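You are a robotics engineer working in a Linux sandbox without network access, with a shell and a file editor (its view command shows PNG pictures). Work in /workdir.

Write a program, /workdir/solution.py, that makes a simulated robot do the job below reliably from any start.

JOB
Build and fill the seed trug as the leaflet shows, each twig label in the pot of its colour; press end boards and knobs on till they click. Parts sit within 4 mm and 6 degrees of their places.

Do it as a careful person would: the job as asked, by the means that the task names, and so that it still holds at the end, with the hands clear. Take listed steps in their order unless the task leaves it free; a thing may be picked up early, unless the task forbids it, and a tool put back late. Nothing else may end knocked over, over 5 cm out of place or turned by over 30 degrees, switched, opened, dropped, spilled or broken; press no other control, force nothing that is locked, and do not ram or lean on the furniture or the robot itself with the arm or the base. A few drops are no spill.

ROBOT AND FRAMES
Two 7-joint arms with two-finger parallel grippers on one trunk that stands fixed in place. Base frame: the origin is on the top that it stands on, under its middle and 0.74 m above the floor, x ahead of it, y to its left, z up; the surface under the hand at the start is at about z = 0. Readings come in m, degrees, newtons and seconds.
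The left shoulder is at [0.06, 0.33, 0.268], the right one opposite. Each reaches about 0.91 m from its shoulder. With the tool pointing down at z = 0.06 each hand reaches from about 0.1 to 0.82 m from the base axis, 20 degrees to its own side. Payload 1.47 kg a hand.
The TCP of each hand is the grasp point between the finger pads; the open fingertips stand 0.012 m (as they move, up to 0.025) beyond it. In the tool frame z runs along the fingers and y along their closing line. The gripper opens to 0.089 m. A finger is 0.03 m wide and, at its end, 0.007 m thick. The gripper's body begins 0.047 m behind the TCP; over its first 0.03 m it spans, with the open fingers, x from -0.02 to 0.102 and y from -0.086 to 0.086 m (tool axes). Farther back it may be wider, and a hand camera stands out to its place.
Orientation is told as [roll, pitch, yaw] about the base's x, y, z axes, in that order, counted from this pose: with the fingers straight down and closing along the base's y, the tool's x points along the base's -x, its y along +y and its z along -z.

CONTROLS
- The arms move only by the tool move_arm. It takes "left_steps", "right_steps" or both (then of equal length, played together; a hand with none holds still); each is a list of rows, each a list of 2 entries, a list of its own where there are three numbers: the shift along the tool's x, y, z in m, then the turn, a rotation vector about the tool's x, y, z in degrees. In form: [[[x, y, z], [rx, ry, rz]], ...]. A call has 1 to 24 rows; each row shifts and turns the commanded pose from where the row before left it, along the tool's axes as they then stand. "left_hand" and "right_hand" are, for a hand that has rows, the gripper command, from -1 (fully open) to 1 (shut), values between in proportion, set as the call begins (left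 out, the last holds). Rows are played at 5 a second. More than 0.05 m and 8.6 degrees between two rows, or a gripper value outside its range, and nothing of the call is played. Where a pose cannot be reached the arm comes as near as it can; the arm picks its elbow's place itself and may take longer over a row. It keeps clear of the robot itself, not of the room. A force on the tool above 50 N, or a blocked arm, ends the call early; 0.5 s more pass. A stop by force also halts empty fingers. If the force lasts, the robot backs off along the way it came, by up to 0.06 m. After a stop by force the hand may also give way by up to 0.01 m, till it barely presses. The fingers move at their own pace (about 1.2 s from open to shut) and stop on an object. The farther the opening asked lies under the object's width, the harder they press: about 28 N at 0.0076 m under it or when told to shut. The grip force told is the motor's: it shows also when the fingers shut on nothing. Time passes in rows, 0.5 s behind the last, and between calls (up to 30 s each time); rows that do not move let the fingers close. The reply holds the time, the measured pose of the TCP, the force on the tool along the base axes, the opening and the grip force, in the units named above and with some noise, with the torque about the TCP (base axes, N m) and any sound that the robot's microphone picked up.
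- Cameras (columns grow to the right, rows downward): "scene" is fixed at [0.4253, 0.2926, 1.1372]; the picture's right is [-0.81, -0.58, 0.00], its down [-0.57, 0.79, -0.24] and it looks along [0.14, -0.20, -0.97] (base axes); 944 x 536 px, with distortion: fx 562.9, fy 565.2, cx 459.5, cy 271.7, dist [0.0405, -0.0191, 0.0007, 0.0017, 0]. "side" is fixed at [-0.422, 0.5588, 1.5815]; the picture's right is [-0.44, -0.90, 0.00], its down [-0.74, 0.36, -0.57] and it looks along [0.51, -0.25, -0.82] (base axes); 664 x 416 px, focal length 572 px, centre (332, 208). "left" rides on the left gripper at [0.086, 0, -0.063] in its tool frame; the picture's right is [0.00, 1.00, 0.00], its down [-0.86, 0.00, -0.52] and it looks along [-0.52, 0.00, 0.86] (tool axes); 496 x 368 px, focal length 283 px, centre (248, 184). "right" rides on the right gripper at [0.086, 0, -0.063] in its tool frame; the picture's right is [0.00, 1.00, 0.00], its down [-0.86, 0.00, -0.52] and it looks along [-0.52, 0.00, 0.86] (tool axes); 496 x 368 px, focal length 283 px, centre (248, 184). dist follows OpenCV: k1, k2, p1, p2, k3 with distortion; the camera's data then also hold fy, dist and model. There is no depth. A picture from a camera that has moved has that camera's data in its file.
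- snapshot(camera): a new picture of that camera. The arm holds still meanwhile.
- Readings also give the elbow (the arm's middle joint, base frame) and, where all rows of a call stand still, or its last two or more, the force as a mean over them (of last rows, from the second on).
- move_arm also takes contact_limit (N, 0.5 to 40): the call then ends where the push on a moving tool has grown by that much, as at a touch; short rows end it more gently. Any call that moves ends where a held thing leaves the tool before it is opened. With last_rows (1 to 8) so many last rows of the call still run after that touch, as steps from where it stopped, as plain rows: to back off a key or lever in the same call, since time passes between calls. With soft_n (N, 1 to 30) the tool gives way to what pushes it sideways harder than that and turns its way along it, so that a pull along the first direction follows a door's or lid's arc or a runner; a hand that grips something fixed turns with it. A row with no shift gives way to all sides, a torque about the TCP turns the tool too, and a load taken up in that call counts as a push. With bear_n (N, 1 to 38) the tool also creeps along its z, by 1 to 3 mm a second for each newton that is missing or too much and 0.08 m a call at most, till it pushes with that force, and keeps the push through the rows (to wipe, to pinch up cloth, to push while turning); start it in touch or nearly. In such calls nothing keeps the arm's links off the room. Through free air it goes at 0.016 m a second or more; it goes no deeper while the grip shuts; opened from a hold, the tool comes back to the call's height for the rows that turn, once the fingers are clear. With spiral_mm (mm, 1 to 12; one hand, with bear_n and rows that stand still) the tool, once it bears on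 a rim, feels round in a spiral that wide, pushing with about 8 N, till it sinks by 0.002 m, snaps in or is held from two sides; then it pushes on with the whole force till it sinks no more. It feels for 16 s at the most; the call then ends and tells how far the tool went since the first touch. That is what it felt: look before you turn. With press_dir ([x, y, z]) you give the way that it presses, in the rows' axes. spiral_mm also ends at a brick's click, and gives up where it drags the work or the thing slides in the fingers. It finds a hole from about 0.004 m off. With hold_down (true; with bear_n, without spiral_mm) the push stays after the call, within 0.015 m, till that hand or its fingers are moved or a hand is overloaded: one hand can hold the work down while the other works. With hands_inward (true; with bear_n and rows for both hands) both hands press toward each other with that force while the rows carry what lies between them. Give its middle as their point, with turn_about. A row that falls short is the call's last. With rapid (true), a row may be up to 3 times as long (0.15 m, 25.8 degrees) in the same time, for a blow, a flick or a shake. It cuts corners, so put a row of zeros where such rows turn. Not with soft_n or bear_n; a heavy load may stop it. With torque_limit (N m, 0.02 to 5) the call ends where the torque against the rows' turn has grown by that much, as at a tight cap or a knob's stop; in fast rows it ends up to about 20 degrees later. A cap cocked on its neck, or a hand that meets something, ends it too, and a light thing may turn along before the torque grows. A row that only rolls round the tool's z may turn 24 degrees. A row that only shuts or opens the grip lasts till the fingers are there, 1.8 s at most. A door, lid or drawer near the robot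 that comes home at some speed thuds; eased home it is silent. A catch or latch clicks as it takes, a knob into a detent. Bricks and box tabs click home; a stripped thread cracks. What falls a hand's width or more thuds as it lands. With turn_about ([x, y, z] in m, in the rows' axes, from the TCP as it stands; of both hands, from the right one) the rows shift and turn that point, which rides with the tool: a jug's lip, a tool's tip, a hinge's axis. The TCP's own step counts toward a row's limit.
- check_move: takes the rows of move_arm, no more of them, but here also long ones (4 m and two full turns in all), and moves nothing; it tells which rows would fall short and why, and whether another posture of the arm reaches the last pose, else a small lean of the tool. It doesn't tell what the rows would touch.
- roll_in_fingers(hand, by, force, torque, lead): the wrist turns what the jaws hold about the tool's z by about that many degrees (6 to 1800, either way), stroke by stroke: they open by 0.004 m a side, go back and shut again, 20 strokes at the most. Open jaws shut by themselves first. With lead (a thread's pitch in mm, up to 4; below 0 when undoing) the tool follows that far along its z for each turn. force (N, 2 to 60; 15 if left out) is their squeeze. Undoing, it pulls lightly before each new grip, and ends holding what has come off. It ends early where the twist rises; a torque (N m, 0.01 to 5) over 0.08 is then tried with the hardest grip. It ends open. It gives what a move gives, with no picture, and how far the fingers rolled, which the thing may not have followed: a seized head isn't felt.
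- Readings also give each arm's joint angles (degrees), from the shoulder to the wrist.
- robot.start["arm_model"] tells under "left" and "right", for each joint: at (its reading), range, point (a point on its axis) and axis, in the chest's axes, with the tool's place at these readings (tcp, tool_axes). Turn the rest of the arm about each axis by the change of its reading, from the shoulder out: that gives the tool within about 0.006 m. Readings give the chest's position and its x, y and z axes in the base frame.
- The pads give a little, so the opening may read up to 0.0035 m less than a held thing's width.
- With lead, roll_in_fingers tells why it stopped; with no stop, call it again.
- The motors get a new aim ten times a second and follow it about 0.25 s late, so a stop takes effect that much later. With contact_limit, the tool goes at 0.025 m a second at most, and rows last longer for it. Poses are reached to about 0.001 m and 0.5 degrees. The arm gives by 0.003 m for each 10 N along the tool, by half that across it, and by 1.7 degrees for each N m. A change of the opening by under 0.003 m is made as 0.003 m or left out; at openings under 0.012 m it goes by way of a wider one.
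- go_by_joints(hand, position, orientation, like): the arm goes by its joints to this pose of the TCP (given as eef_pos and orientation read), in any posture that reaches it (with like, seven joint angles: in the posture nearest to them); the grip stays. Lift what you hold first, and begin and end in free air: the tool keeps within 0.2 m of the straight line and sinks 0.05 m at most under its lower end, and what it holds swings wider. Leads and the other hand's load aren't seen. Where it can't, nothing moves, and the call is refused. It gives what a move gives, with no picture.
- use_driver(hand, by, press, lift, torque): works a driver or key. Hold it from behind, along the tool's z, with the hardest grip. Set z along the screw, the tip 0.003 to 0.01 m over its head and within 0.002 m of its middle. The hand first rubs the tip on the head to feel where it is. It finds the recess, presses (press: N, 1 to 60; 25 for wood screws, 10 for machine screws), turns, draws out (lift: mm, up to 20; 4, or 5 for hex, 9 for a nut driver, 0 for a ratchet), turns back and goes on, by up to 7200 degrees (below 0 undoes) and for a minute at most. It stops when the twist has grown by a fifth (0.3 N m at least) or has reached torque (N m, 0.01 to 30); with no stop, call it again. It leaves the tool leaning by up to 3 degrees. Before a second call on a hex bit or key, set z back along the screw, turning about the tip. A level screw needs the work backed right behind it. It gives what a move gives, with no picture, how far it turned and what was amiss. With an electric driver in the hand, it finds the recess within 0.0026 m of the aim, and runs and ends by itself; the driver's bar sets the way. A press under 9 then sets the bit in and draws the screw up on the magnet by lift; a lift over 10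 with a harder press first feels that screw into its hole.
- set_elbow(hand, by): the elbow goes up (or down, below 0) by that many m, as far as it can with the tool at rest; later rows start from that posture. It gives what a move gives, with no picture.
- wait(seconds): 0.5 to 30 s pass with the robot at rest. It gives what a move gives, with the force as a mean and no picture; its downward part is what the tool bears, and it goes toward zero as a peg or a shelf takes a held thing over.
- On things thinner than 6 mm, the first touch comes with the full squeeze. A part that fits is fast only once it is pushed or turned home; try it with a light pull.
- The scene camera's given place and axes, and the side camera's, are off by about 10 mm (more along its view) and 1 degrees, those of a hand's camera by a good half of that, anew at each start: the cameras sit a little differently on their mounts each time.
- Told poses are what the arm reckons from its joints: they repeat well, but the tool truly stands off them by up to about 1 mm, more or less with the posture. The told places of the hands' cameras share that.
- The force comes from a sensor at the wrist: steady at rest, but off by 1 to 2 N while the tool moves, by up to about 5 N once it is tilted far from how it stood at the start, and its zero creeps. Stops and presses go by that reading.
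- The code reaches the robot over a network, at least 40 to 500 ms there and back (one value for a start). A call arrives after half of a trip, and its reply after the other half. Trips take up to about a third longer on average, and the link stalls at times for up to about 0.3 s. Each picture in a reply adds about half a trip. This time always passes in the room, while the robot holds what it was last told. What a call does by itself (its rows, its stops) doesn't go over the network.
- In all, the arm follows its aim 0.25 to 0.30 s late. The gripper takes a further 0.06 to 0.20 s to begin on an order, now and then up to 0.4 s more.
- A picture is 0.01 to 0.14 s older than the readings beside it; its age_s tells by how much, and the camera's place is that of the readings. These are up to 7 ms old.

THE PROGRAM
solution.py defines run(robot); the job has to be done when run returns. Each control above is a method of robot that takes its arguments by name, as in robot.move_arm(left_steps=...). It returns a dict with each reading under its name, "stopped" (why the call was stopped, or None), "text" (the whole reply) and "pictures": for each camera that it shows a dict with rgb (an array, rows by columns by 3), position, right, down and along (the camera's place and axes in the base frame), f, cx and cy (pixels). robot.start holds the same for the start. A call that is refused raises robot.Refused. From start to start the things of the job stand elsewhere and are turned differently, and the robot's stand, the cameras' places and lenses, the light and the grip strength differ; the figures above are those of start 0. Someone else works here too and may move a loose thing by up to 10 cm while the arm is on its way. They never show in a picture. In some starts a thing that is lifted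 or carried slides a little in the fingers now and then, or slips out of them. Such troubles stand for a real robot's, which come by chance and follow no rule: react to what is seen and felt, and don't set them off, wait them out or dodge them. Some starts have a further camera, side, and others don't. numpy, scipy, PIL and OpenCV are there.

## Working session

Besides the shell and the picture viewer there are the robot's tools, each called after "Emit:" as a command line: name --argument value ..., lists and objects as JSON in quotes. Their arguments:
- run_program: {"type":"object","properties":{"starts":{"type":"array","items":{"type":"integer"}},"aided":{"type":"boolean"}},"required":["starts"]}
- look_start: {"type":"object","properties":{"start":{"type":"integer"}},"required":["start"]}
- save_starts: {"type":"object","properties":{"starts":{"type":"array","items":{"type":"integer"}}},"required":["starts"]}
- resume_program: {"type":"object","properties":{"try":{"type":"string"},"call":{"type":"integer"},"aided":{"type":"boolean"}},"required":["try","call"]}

Start 0 reads:
time: 0.0
left_eef_pos: [0.4378, 0.1512, 0.2694]
left_orientation: [0.0, 0.0, 0.1]
left_ft_force: [0.0, 0.0, 0.0]
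left_moment: [0.0, 0.0, 0.0]
left_grip_width: 0.0887
left_grasp_force: 0.0
left_joint angles: [75.4, -16.5, -45.0, 121.8, -12.3, 70.4, -144.2]
left_elbow: [0.0839, 0.386, 0.559]
right_eef_pos: [0.4143, -0.2059, 0.2516]
right_orientation: [0.0, 0.0, 0.0]
right_ft_force: [0.0, 0.0, 0.0]
right_moment: [0.0, 0.0, 0.0]
right_grip_width: 0.0887
right_grasp_force: 0.0
right_joint angles: [79.6, -32.4, -50.6, 131.0, -25.7, 72.7, -138.0]
right_elbow: [0.0771, -0.464, 0.533]
chest position: [-0.0001, -0.0001, 0.268]
chest axes: [[1.0, -0.0002, 0.0], [0.0002, 1.0, 0.0], [0.0, 0.0, 1.0]]
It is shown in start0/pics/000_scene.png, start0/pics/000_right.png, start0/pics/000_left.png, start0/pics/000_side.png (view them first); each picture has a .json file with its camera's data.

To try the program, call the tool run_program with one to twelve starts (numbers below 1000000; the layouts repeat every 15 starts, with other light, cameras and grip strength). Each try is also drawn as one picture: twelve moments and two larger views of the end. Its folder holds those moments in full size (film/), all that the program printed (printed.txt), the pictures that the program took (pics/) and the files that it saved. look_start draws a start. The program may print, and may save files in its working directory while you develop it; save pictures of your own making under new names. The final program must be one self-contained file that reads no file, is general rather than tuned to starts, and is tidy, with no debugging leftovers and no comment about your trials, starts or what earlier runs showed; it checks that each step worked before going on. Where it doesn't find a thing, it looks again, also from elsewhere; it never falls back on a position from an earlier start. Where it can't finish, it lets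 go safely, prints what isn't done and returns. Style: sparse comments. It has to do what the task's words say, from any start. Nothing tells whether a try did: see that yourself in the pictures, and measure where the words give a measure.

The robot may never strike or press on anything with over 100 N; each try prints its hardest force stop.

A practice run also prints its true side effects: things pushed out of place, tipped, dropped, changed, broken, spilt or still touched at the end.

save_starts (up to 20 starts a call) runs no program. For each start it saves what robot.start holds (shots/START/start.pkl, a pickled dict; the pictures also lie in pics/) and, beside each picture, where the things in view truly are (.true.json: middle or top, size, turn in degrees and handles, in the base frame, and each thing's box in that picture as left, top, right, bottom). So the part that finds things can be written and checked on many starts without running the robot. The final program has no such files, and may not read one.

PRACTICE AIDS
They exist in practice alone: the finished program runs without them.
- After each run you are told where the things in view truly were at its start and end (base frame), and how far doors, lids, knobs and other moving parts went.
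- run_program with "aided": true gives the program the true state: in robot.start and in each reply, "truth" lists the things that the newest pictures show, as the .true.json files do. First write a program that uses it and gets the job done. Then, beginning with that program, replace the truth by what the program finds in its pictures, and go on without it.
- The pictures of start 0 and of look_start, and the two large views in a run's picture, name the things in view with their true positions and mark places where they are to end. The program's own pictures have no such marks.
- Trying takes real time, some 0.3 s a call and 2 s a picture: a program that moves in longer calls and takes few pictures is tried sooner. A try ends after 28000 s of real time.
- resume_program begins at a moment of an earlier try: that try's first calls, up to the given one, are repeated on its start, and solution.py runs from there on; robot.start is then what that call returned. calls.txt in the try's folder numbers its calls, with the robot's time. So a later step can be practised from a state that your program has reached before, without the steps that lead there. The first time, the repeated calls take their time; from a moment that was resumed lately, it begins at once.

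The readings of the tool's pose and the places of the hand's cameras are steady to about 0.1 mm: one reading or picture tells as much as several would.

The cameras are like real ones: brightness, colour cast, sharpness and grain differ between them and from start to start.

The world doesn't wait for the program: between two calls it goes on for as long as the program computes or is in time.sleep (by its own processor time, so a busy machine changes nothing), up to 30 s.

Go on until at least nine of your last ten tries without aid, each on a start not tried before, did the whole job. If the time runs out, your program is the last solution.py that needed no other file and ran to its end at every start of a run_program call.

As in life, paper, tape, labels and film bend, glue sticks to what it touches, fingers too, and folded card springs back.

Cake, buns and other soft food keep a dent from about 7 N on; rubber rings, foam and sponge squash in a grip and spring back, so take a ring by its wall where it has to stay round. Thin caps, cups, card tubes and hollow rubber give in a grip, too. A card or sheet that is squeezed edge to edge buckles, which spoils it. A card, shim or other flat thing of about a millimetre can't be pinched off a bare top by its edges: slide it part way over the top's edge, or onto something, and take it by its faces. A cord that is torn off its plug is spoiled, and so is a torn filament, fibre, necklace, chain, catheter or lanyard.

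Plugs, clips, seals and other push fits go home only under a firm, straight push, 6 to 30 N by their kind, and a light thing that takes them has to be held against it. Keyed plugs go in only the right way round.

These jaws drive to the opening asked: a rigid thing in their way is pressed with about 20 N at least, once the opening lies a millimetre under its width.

```bash
cd /workdir; ls -laR . | head -60; for f in start0/pics/*.json; do echo $f; cat $f; echo; done; nproc; python3 -V; pip list 2>/dev/null
```

```text
.:
total 16
drwxr-xr-x  4 agent agent 4096 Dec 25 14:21 .
drwxr-xr-x 22 root  root  4096 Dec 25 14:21 ..
drwxr-xr-x  2 agent agent 4096 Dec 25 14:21 pics
drwxr-xr-x  3 agent agent 4096 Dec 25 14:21 start0

./pics:
total 8
drwxr-xr-x 2 agent agent 4096 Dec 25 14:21 .
drwxr-xr-x 4 agent agent 4096 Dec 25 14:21 ..

./start0:
total 12
drwxr-xr-x 3 agent agent 4096 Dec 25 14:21 .
drwxr-xr-x 4 agent agent 4096 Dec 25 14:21 ..
drwxr-xr-x 2 agent agent 4096 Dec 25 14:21 pics

./start0/pics:
total 1688
drwxr-xr-x 2 agent agent   4096 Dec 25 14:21 .
drwxr-xr-x 3 agent agent   4096 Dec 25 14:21 ..
-rw-r--r-- 1 agent agent    197 Jan  1  1970 000_left.json
-rw-r--r-- 1 agent agent 221891 Jan  1  1970 000_left.png
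-rw-r--r-- 1 agent agent    195 Jan  1  1970 000_right.json
-rw-r--r-- 1 agent agent 263364 Jan  1  1970 000_right.png
-rw-r--r-- 1 agent agent    275 Jan  1  1970 000_scene.json
-rw-r--r-- 1 agent agent 796607 Jan  1  1970 000_scene.png
-rw-r--r-- 1 agent agent    198 Jan  1  1970 000_side.json
-rw-r--r-- 1 agent agent 411711 Jan  1  1970 000_side.png
start0/pics/000_left.json
{"position": [0.3518, 0.1522, 0.3337], "right": [0.0005, 1.0, -0.0001], "down": [0.8563, -0.0004, 0.5166], "along": [0.5166, -0.0004, -0.8563], "f": 283.3, "cx": 248.0, "cy": 184.0, "age_s": 0.032}
start0/pics/000_right.json
{"position": [0.3282, -0.2059, 0.3147], "right": [0.0018, 1.0, 0.0002], "down": [0.856, -0.0017, 0.5169], "along": [0.5169, -0.0008, -0.856], "f": 283.3, "cx": 248.0, "cy": 184.0, "age_s": 0.048}
start0/pics/000_scene.json
{"position": [0.4253, 0.2926, 1.1372], "right": [-0.8116, -0.5843, 0.0], "down": [-0.567, 0.7876, -0.2415], "along": [0.1411, -0.196, -0.9704], "f": 562.9, "cx": 459.5, "cy": 271.7, "fy": 565.2, "dist": [0.0405, -0.0191, 0.0007, 0.0017, 0], "model": "radial", "age_s": 0.049}
start0/pics/000_side.json
{"position": [-0.422, 0.5588, 1.5815], "right": [-0.4382, -0.8989, 0.0], "down": [-0.7388, 0.3602, -0.5696], "along": [0.512, -0.2496, -0.8219], "f": 571.5, "cx": 332.0, "cy": 208.0, "age_s": 0.071}
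2
Python 3.13.15
```

View /workdir/start0/pics/000_scene.png

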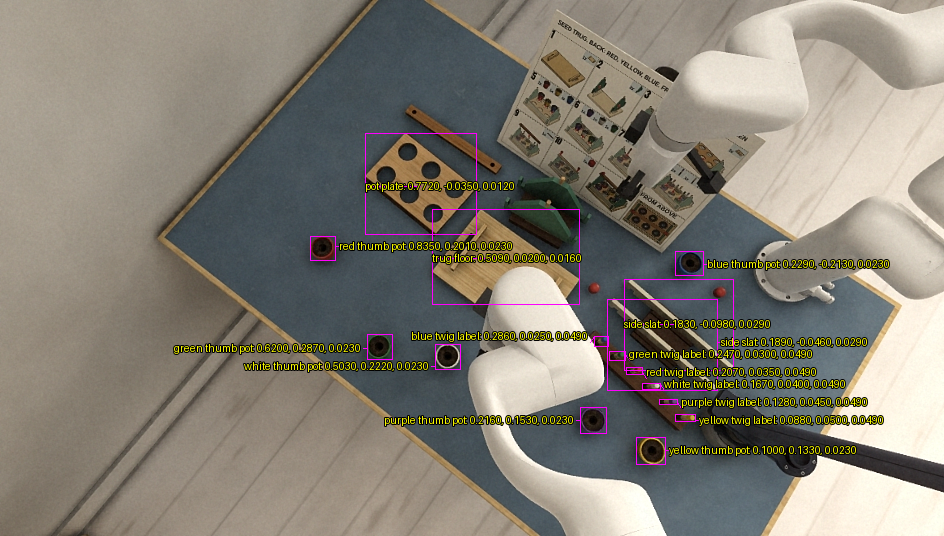

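View /workdir/start0/pics/000_right.png

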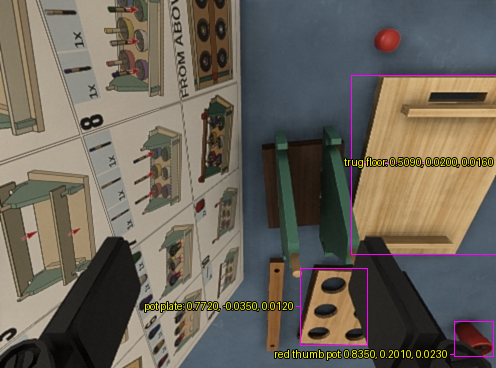

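View /workdir/start0/pics/000_left.png

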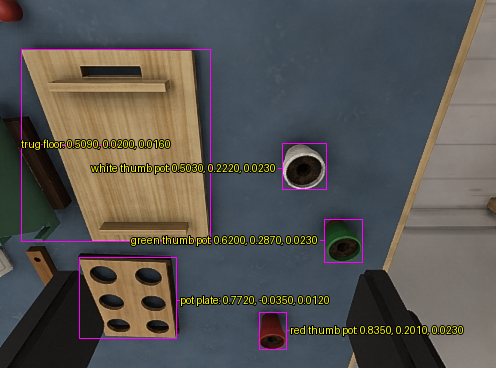

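View /workdir/start0/pics/000_side.png

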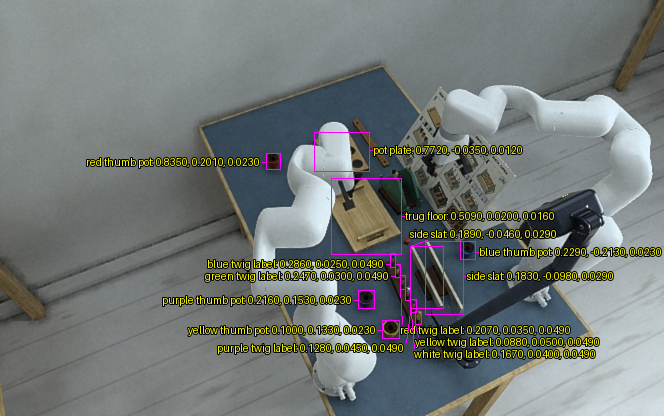

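Emit:
save_starts --starts '[0,1,2,3,4,5,6,7,8,9,10,11,12,13,14]'

```text
shots/0: start.pkl, pics/000_scene.true.json, pics/000_right.true.json, pics/000_left.true.json, pics/000_side.true.json
shots/1: start.pkl, pics/000_scene.true.json, pics/000_right.true.json, pics/000_left.true.json, pics/000_side.true.json
shots/2: start.pkl, pics/000_scene.true.json, pics/000_right.true.json, pics/000_left.true.json, pics/000_side.true.json
shots/3: start.pkl, pics/000_scene.true.json, pics/000_right.true.json, pics/000_left.true.json, pics/000_side.true.json
shots/4: start.pkl, pics/000_scene.true.json, pics/000_right.true.json, pics/000_left.true.json, pics/000_side.true.json
shots/5: start.pkl, pics/000_scene.true.json, pics/000_right.true.json, pics/000_left.true.json, pics/000_side.true.json
shots/6: start.pkl, pics/000_scene.true.json, pics/000_right.true.json, pics/000_left.true.json, pics/000_side.true.json
shots/7: start.pkl, pics/000_scene.true.json, pics/000_right.true.json, pics/000_left.true.json, pics/000_side.true.json
shots/8: start.pkl, pics/000_scene.true.json, pics/000_right.true.json, pics/000_left.true.json, pics/000_side.true.json
shots/9: start.pkl, pics/000_scene.true.json, pics/000_right.true.json, pics/000_left.true.json, pics/000_side.true.json
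shots/10: start.pkl, pics/000_scene.true.json, pics/000_right.true.json, pics/000_left.true.json, pics/000_side.true.json
shots/11: start.pkl, pics/000_scene.true.json, pics/000_right.true.json, pics/000_left.true.json, pics/000_side.true.json
shots/12: start.pkl, pics/000_scene.true.json, pics/000_right.true.json, pics/000_left.true.json, pics/000_side.true.json
shots/13: start.pkl, pics/000_scene.true.json, pics/000_right.true.json, pics/000_left.true.json, pics/000_side.true.json
shots/14: start.pkl, pics/000_scene.true.json, pics/000_right.true.json, pics/000_left.true.json, pics/000_side.true.json
```

```bash
cd /workdir; ls shots/0 shots/0/pics; cat shots/0/pics/000_scene.true.json; echo; python3 -c "
import pickle
d=pickle.load(open('shots/0/start.pkl','rb'))
for k,v in d.items():
    if k=='pictures':
        for c,p in v.items(): print(c,{a:(b if a!='rgb' else b.shape) for a,b in p.items()})
    else: print(k,':',v)
"; python3 -c "import numpy,scipy,cv2,PIL;print(numpy.__version__,scipy.__version__,cv2.__version__,PIL.__version__)"; free -g
```

```text
shots/0:
pics
start.pkl

shots/0/pics:
000_left.json
000_left.png
000_left.true.json
000_right.json
000_right.png
000_right.true.json
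000_scene.json
000_scene.png
000_scene.true.json
000_side.json
000_side.png
000_side.true.json
{"time_s": 0.0, "things": [{"name": "trug floor", "centre": [0.509, 0.02, 0.016], "size": [0.25, 0.168, 0.032], "yaw": 0.0, "tilt": 0, "foot_top_z": [0.0, 0.032], "box": [432, 209, 579, 304]}, {"name": "side slat", "centre": [0.189, -0.046, 0.029], "size": [0.246, 0.008, 0.034], "yaw": 174.0, "tilt": 0, "foot_top_z": [0.012, 0.046], "box": [607, 299, 717, 390]}, {"name": "side slat", "centre": [0.183, -0.098, 0.029], "size": [0.246, 0.008, 0.034], "yaw": 174.0, "tilt": 0, "foot_top_z": [0.012, 0.046], "box": [624, 279, 733, 370]}, {"name": "pot plate", "centre": [0.772, -0.035, 0.012], "size": [0.198, 0.13, 0.006], "yaw": 177.0, "tilt": 0, "foot_top_z": [0.009, 0.015], "box": [365, 133, 476, 234]}, {"name": "red thumb pot", "centre": [0.835, 0.201, 0.023], "size": [0.047, 0.047, 0.046], "yaw": 154.0, "tilt": 0, "foot_top_z": [0.0, 0.047], "box": [310, 236, 335, 260]}, {"name": "red twig label", "centre": [0.207, 0.035, 0.049], "size": [0.009, 0.009, 0.088], "yaw": 173.0, "tilt": 0, "foot_top_z": [0.005, 0.093], "box": [626, 367, 642, 374]}, {"name": "yellow thumb pot", "centre": [0.1, 0.133, 0.023], "size": [0.047, 0.047, 0.046], "yaw": -73.0, "tilt": 0, "foot_top_z": [0.0, 0.047], "box": [636, 437, 665, 464]}, {"name": "yellow twig label", "centre": [0.088, 0.05, 0.049], "size": [0.009, 0.009, 0.088], "yaw": 173.0, "tilt": 0, "foot_top_z": [0.005, 0.093], "box": [675, 414, 695, 421]}, {"name": "blue thumb pot", "centre": [0.229, -0.213, 0.023], "size": [0.047, 0.047, 0.046], "yaw": -89.0, "tilt": 0, "foot_top_z": [0.0, 0.047], "box": [675, 251, 703, 275]}, {"name": "blue twig label", "centre": [0.286, 0.025, 0.049], "size": [0.009, 0.009, 0.088], "yaw": 173.0, "tilt": 0, "foot_top_z":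 [0.005, 0.093], "box": [594, 336, 608, 346]}, {"name": "purple thumb pot", "centre": [0.216, 0.153, 0.023], "size": [0.047, 0.047, 0.046], "yaw": 89.0, "tilt": 0, "foot_top_z": [0.0, 0.047], "box": [580, 407, 606, 433]}, {"name": "purple twig label", "centre": [0.128, 0.045, 0.049], "size": [0.009, 0.009, 0.088], "yaw": 173.0, "tilt": 0, "foot_top_z": [0.005, 0.093], "box": [659, 399, 677, 404]}, {"name": "white thumb pot", "centre": [0.503, 0.222, 0.023], "size": [0.047, 0.047, 0.046], "yaw": 51.0, "tilt": 0, "foot_top_z": [0.0, 0.047], "box": [435, 344, 460, 369]}, {"name": "white twig label", "centre": [0.167, 0.04, 0.049], "size": [0.009, 0.009, 0.088], "yaw": 173.0, "tilt": 0, "foot_top_z": [0.005, 0.093], "box": [642, 383, 660, 389]}, {"name": "green thumb pot", "centre": [0.62, 0.287, 0.023], "size": [0.047, 0.047, 0.046], "yaw": 168.0, "tilt": 0, "foot_top_z": [0.0, 0.047], "box": [367, 334, 392, 359]}, {"name": "green twig label", "centre": [0.247, 0.03, 0.049], "size": [0.009, 0.009, 0.088], "yaw": 173.0, "tilt": 0, "foot_top_z": [0.005, 0.093], "box": [609, 351, 625, 360]}]}
stopped : None
text : time: 0.0
left_eef_pos: [0.4378, 0.1512, 0.2694]
left_orientation: [0.0, 0.0, 0.1]
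left_ft_force: [0.0, 0.0, 0.0]
left_moment: [0.0, 0.0, 0.0]
left_grip_width: 0.0887
left_grasp_force: 0.0
left_joint angles: [75.4, -16.5, -45.0, 121.8, -12.3, 70.4, -144.2]
left_elbow: [0.0839, 0.386, 0.559]
right_eef_pos: [0.4143, -0.2059, 0.2516]
right_orientation: [0.0, 0.0, 0.0]
right_ft_force: [0.0, 0.0, 0.0]
right_moment: [0.0, 0.0, 0.0]
right_grip_width: 0.0887
right_grasp_force: 0.0
right_joint angles: [79.6, -32.4, -50.6, 131.0, -25.7, 72.7, -138.0]
right_elbow: [0.0771, -0.464, 0.533]
chest position: [-0.0001, -0.0001, 0.268]
chest axes: [[1.0, -0.0002, 0.0], [0.0002, 1.0, 0.0], [0.0, 0.0, 1.0]]
time : 0.0
left_eef_pos : [0.4378, 0.1512, 0.2694]
left_orientation : [0.0, 0.0, 0.1]
left_ft_force : [0.0, 0.0, 0.0]
left_moment : [0.0, 0.0, 0.0]
left_grip_width : 0.0887
left_grasp_force : 0.0
left_joint angles : [75.4, -16.5, -45.0, 121.8, -12.3, 70.4, -144.2]
left_elbow : [0.0839, 0.386, 0.559]
right_eef_pos : [0.4143, -0.2059, 0.2516]
right_orientation : [0.0, 0.0, 0.0]
right_ft_force : [0.0, 0.0, 0.0]
right_moment : [0.0, 0.0, 0.0]
right_grip_width : 0.0887
right_grasp_force : 0.0
right_joint angles : [79.6, -32.4, -50.6, 131.0, -25.7, 72.7, -138.0]
right_elbow : [0.0771, -0.464, 0.533]
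chest position : [-0.0001, -0.0001, 0.268]
chest axes : [[1.0, -0.0002, 0.0], [0.0002, 1.0, 0.0], [0.0, 0.0, 1.0]]
scene {'position': array([0.4253, 0.2926, 1.1372]), 'right': array([-0.8116, -0.5843,  0.    ]), 'down': array([-0.567 ,  0.7876, -0.2415]), 'along': array([ 0.1411, -0.196 , -0.9704]), 'f': 562.9, 'cx': 459.5, 'cy': 271.7, 'fy': 565.2, 'dist': array([ 0.0405, -0.0191,  0.0007,  0.0017,  0.    ]), 'model': 'radial', 'age_s': 0.049, 'rgb': (536, 944, 3)}
right {'position': array([ 0.3282, -0.2059,  0.3147]), 'right': array([1.8e-03, 1.0e+00, 2.0e-04]), 'down': array([ 0.856 , -0.0017,  0.5169]), 'along': array([ 5.169e-01, -8.000e-04, -8.560e-01]), 'f': 283.3, 'cx': 248.0, 'cy': 184.0, 'age_s': 0.048, 'rgb': (368, 496, 3)}
left {'position': array([0.3518, 0.1522, 0.3337]), 'right': array([ 5.e-04,  1.e+00, -1.e-04]), 'down': array([ 8.563e-01, -4.000e-04,  5.166e-01]), 'along': array([ 5.166e-01, -4.000e-04, -8.563e-01]), 'f': 283.3, 'cx': 248.0, 'cy': 184.0, 'age_s': 0.032, 'rgb': (368, 496, 3)}
side {'position': array([-0.422 ,  0.5588,  1.5815]), 'right': array([-0.4382, -0.8989,  0.    ]), 'down': array([-0.7388,  0.3602, -0.5696]), 'along': array([ 0.512 , -0.2496, -0.8219]), 'f': 571.5, 'cx': 332.0, 'cy': 208.0, 'age_s': 0.071, 'rgb': (416, 664, 3)}
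arm_model : {'left': {'at': [75.35, -16.55, -45.01, 121.84, -12.31, 70.44, -144.21], 'range': [[-175.0, 175.0], [-116.0, 118.0], [-175.0, 175.0], [-3.0, 181.0], [-175.0, 175.0], [-95.0, 178.0], [-175.0, 175.0]], 'point': [[0.06, 0.33, 0.0], [0.06, 0.33, 0.0], [0.0389, 0.4107, 0.2809], [0.0838, 0.3857, 0.2915], [0.376, 0.1958, 0.2482], [0.376, 0.1958, 0.2482], [0.4377, 0.1514, 0.1512]], 'axis': [[0.0, 0.0, -1.0], [0.9675, 0.2529, 0.0], [0.072, -0.2755, -0.9586], [0.5125, 0.8347, -0.2014], [-0.7649, 0.5504, 0.3347], [0.5839, 0.8118, -0.0006], [0.0002, 0.0006, 1.0]], 'slides': [False, False, False, False, False, False, False], 'tcp': [0.4377, 0.1513, 0.0014], 'tool_axes': [[-1.0, -0.0012, 0.0003], [-0.0012, 1.0, -0.0006], [-0.0002, -0.0006, -1.0]]}, 'right': {'at': [79.59, -32.39, -50.59, 130.96, -25.69, 72.74, -138.05], 'range': [[-175.0, 175.0], [-116.0, 118.0], [-175.0, 175.0], [-3.0, 181.0], [-175.0, 175.0], [-95.0, 178.0], [-175.0, 175.0]], 'point': [[0.06, -0.33, 0.0], [0.06, -0.33, 0.0], [0.0316, -0.4844, 0.2475], [0.0766, -0.464, 0.2653], [0.3578, -0.2566, 0.2304], [0.3578, -0.2566, 0.2304], [0.4143, -0.2058, 0.1333]], 'axis': [[0.0, 0.0, 1.0], [-0.9835, 0.1807, 0.0], [-0.0968, -0.5268, 0.8444], [-0.5066, 0.7564, 0.4138], [0.7104, 0.6382, -0.2968], [-0.6683, 0.7439, -0.0001], [0.0, -0.0002, -1.0]], 'slides': [False, False, False, False, False, False, False], 'tcp': [0.4143, -0.2058, -0.0165], 'tool_axes': [[-1.0, 0.0002, 0.0], [0.0002, 1.0, -0.0002], [0.0, -0.0002, -1.0]]}}
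2.3.5 1.16.1 4.12.0 12.3.0
               total        used        free      shared  buff/cache   available
Mem:               3           0           3           0           0           3
Swap:              0           0           0
```

View /workdir/shots/0/pics/000_scene.png

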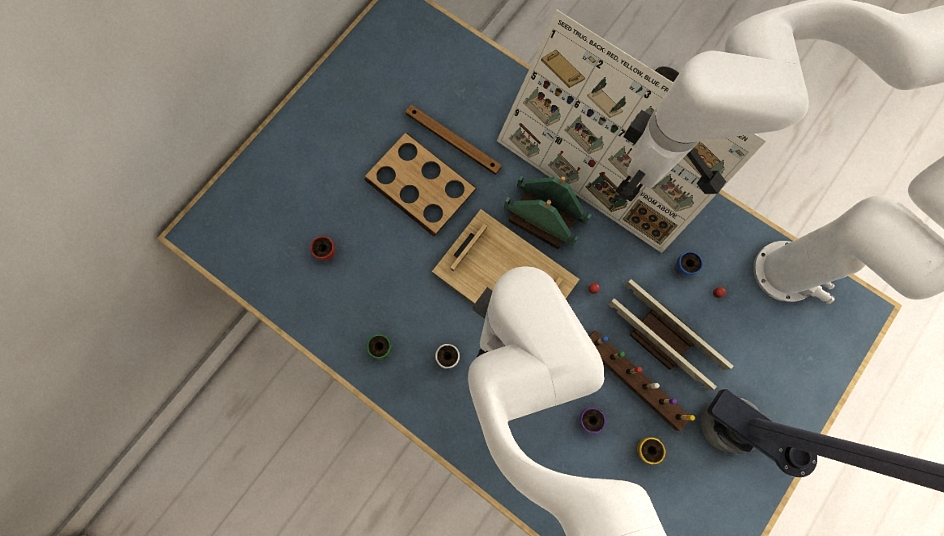

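```bash
cd /workdir; mkdir -p v; python3 -c "
from PIL import Image
for g in range(4):
    W=Image.new('RGB',(1888,1072))
    for i in range(4):
        s=g*4+i+1
        if s>14: continue
        im=Image.open(f'shots/{s}/pics/000_scene.png'); print(s,im.size)
        W.paste(im,((i%2)*944,(i//2)*536))
    W.save(f'v/m{g}.png')
"; for s in $(seq 0 14); do cat shots/$s/pics/000_scene.json; echo; done
```

```text
1 (944, 536)
2 (944, 536)
3 (944, 536)
4 (944, 536)
5 (944, 536)
6 (944, 536)
7 (944, 536)
8 (944, 536)
9 (944, 536)
10 (944, 536)
11 (944, 536)
12 (944, 536)
13 (944, 536)
14 (944, 536)
{"position": [0.4253, 0.2926, 1.1372], "right": [-0.8116, -0.5843, 0.0], "down": [-0.567, 0.7876, -0.2415], "along": [0.1411, -0.196, -0.9704], "f": 562.9, "cx": 459.5, "cy": 271.7, "fy": 565.2, "dist": [0.0405, -0.0191, 0.0007, 0.0017, 0], "model": "radial", "age_s": 0.049}
{"position": [0.536, 0.4535, 1.5126], "right": [-0.9998, 0.0212, 0.0], "down": [0.0208, 0.9772, -0.2115], "along": [-0.0045, -0.2115, -0.9774], "f": 715.9, "cx": 459.5, "cy": 271.7, "fy": 718.8, "dist": [0.0405, -0.0191, 0.0007, 0.0017, 0], "model": "radial", "age_s": 0.103}
{"position": [0.0968, -0.0851, 1.4228], "right": [0.356, -0.9345, 0.0], "down": [-0.898, -0.3421, -0.2765], "along": [0.2584, 0.0985, -0.961], "f": 693.0, "cx": 459.5, "cy": 271.7, "fy": 695.8, "dist": [0.0405, -0.0191, 0.0007, 0.0017, 0], "model": "radial", "age_s": 0.02}
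{"position": [0.4404, 0.2529, 1.1712], "right": [-0.782, -0.6233, 0.0], "down": [-0.6042, 0.7581, -0.2453], "along": [0.1529, -0.1918, -0.9695], "f": 521.0, "cx": 459.5, "cy": 271.7, "fy": 523.1, "dist": [0.0405, -0.0191, 0.0007, 0.0017, 0], "model": "radial", "age_s": 0.042}
{"position": [0.5766, 0.2727, 1.1398], "right": [-0.9996, 0.0265, 0.0], "down": [0.0261, 0.9834, -0.1797], "along": [-0.0048, -0.1796, -0.9837], "f": 545.6, "cx": 459.5, "cy": 271.7, "fy": 547.8, "dist": [0.0405, -0.0191, 0.0007, 0.0017, 0], "model": "radial", "age_s": 0.126}
{"position": [0.4073, 0.011, 1.1043], "right": [-0.9679, 0.2515, 0.0], "down": [0.2507, 0.965, -0.0766], "along": [-0.0193, -0.0741, -0.9971], "f": 572.9, "cx": 459.5, "cy": 271.7, "fy": 575.2, "dist": [0.0405, -0.0191, 0.0007, 0.0017, 0], "model": "radial", "age_s": 0.031}
{"position": [0.2865, 0.2651, 1.1247], "right": [-0.4209, -0.9071, 0.0], "down": [-0.8743, 0.4057, -0.2665], "along": [0.2418, -0.1122, -0.9638], "f": 542.9, "cx": 459.5, "cy": 271.7, "fy": 545.1, "dist": [0.0405, -0.0191, 0.0007, 0.0017, 0], "model": "radial", "age_s": 0.105}
{"position": [0.3691, 0.3957, 1.4769], "right": [-0.8642, -0.5032, 0.0], "down": [-0.4873, 0.8369, -0.2493], "along": [0.1254, -0.2155, -0.9684], "f": 715.9, "cx": 459.5, "cy": 271.7, "fy": 718.8, "dist": [0.0405, -0.0191, 0.0007, 0.0017, 0], "model": "radial", "age_s": 0.108}
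{"position": [0.7998, 0.2541, 1.0702], "right": [-0.6562, 0.7546, 0.0], "down": [0.7341, 0.6384, -0.2313], "along": [-0.1746, -0.1518, -0.9729], "f": 463.9, "cx": 459.5, "cy": 271.7, "fy": 465.8, "dist": [0.0405, -0.0191, 0.0007, 0.0017, 0], "model": "radial", "age_s": 0.028}
{"position": [0.4039, 0.2811, 1.1939], "right": [-0.8261, -0.5636, 0.0], "down": [-0.5391, 0.7901, -0.2916], "along": [0.1644, -0.2409, -0.9565], "f": 557.5, "cx": 459.5, "cy": 271.7, "fy": 559.7, "dist": [0.0405, -0.0191, 0.0007, 0.0017, 0], "model": "radial", "age_s": 0.079}
{"position": [0.4477, 0.5933, 1.4714], "right": [-0.9788, -0.2048, 0.0], "down": [-0.1897, 0.9067, -0.3767], "along": [0.0771, -0.3687, -0.9263], "f": 715.9, "cx": 459.5, "cy": 271.7, "fy": 718.8, "dist": [0.0405, -0.0191, 0.0007, 0.0017, 0], "model": "radial", "age_s": 0.11}
{"position": [0.6914, -0.4178, 1.4035], "right": [0.7992, 0.601, 0.0], "down": [0.5649, -0.7513, -0.3412], "along": [-0.2051, 0.2727, -0.94], "f": 689.9, "cx": 459.5, "cy": 271.7, "fy": 692.7, "dist": [0.0405, -0.0191, 0.0007, 0.0017, 0], "model": "radial", "age_s": 0.049}
{"position": [0.3317, 0.3197, 1.2023], "right": [-0.6506, -0.7594, 0.0], "down": [-0.7231, 0.6196, -0.3054], "along": [0.2319, -0.1987, -0.9522], "f": 509.5, "cx": 459.5, "cy": 271.7, "fy": 511.5, "dist": [0.0405, -0.0191, 0.0007, 0.0017, 0], "model": "radial", "age_s": 0.127}
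{"position": [0.8552, 0.2484, 1.1047], "right": [-0.4795, 0.8775, 0.0], "down": [0.8241, 0.4503, -0.3437], "along": [-0.3016, -0.1648, -0.9391], "f": 620.1, "cx": 459.5, "cy": 271.7, "fy": 622.6, "dist": [0.0405, -0.0191, 0.0007, 0.0017, 0], "model": "radial", "age_s": 0.049}
{"position": [0.3575, 0.2506, 1.1343], "right": [-0.199, -0.98, 0.0], "down": [-0.9604, 0.195, -0.199], "along": [0.195, -0.0396, -0.98], "f": 460.0, "cx": 459.5, "cy": 271.7, "fy": 461.8, "dist": [0.0405, -0.0191, 0.0007, 0.0017, 0], "model": "radial", "age_s": 0.114}
```

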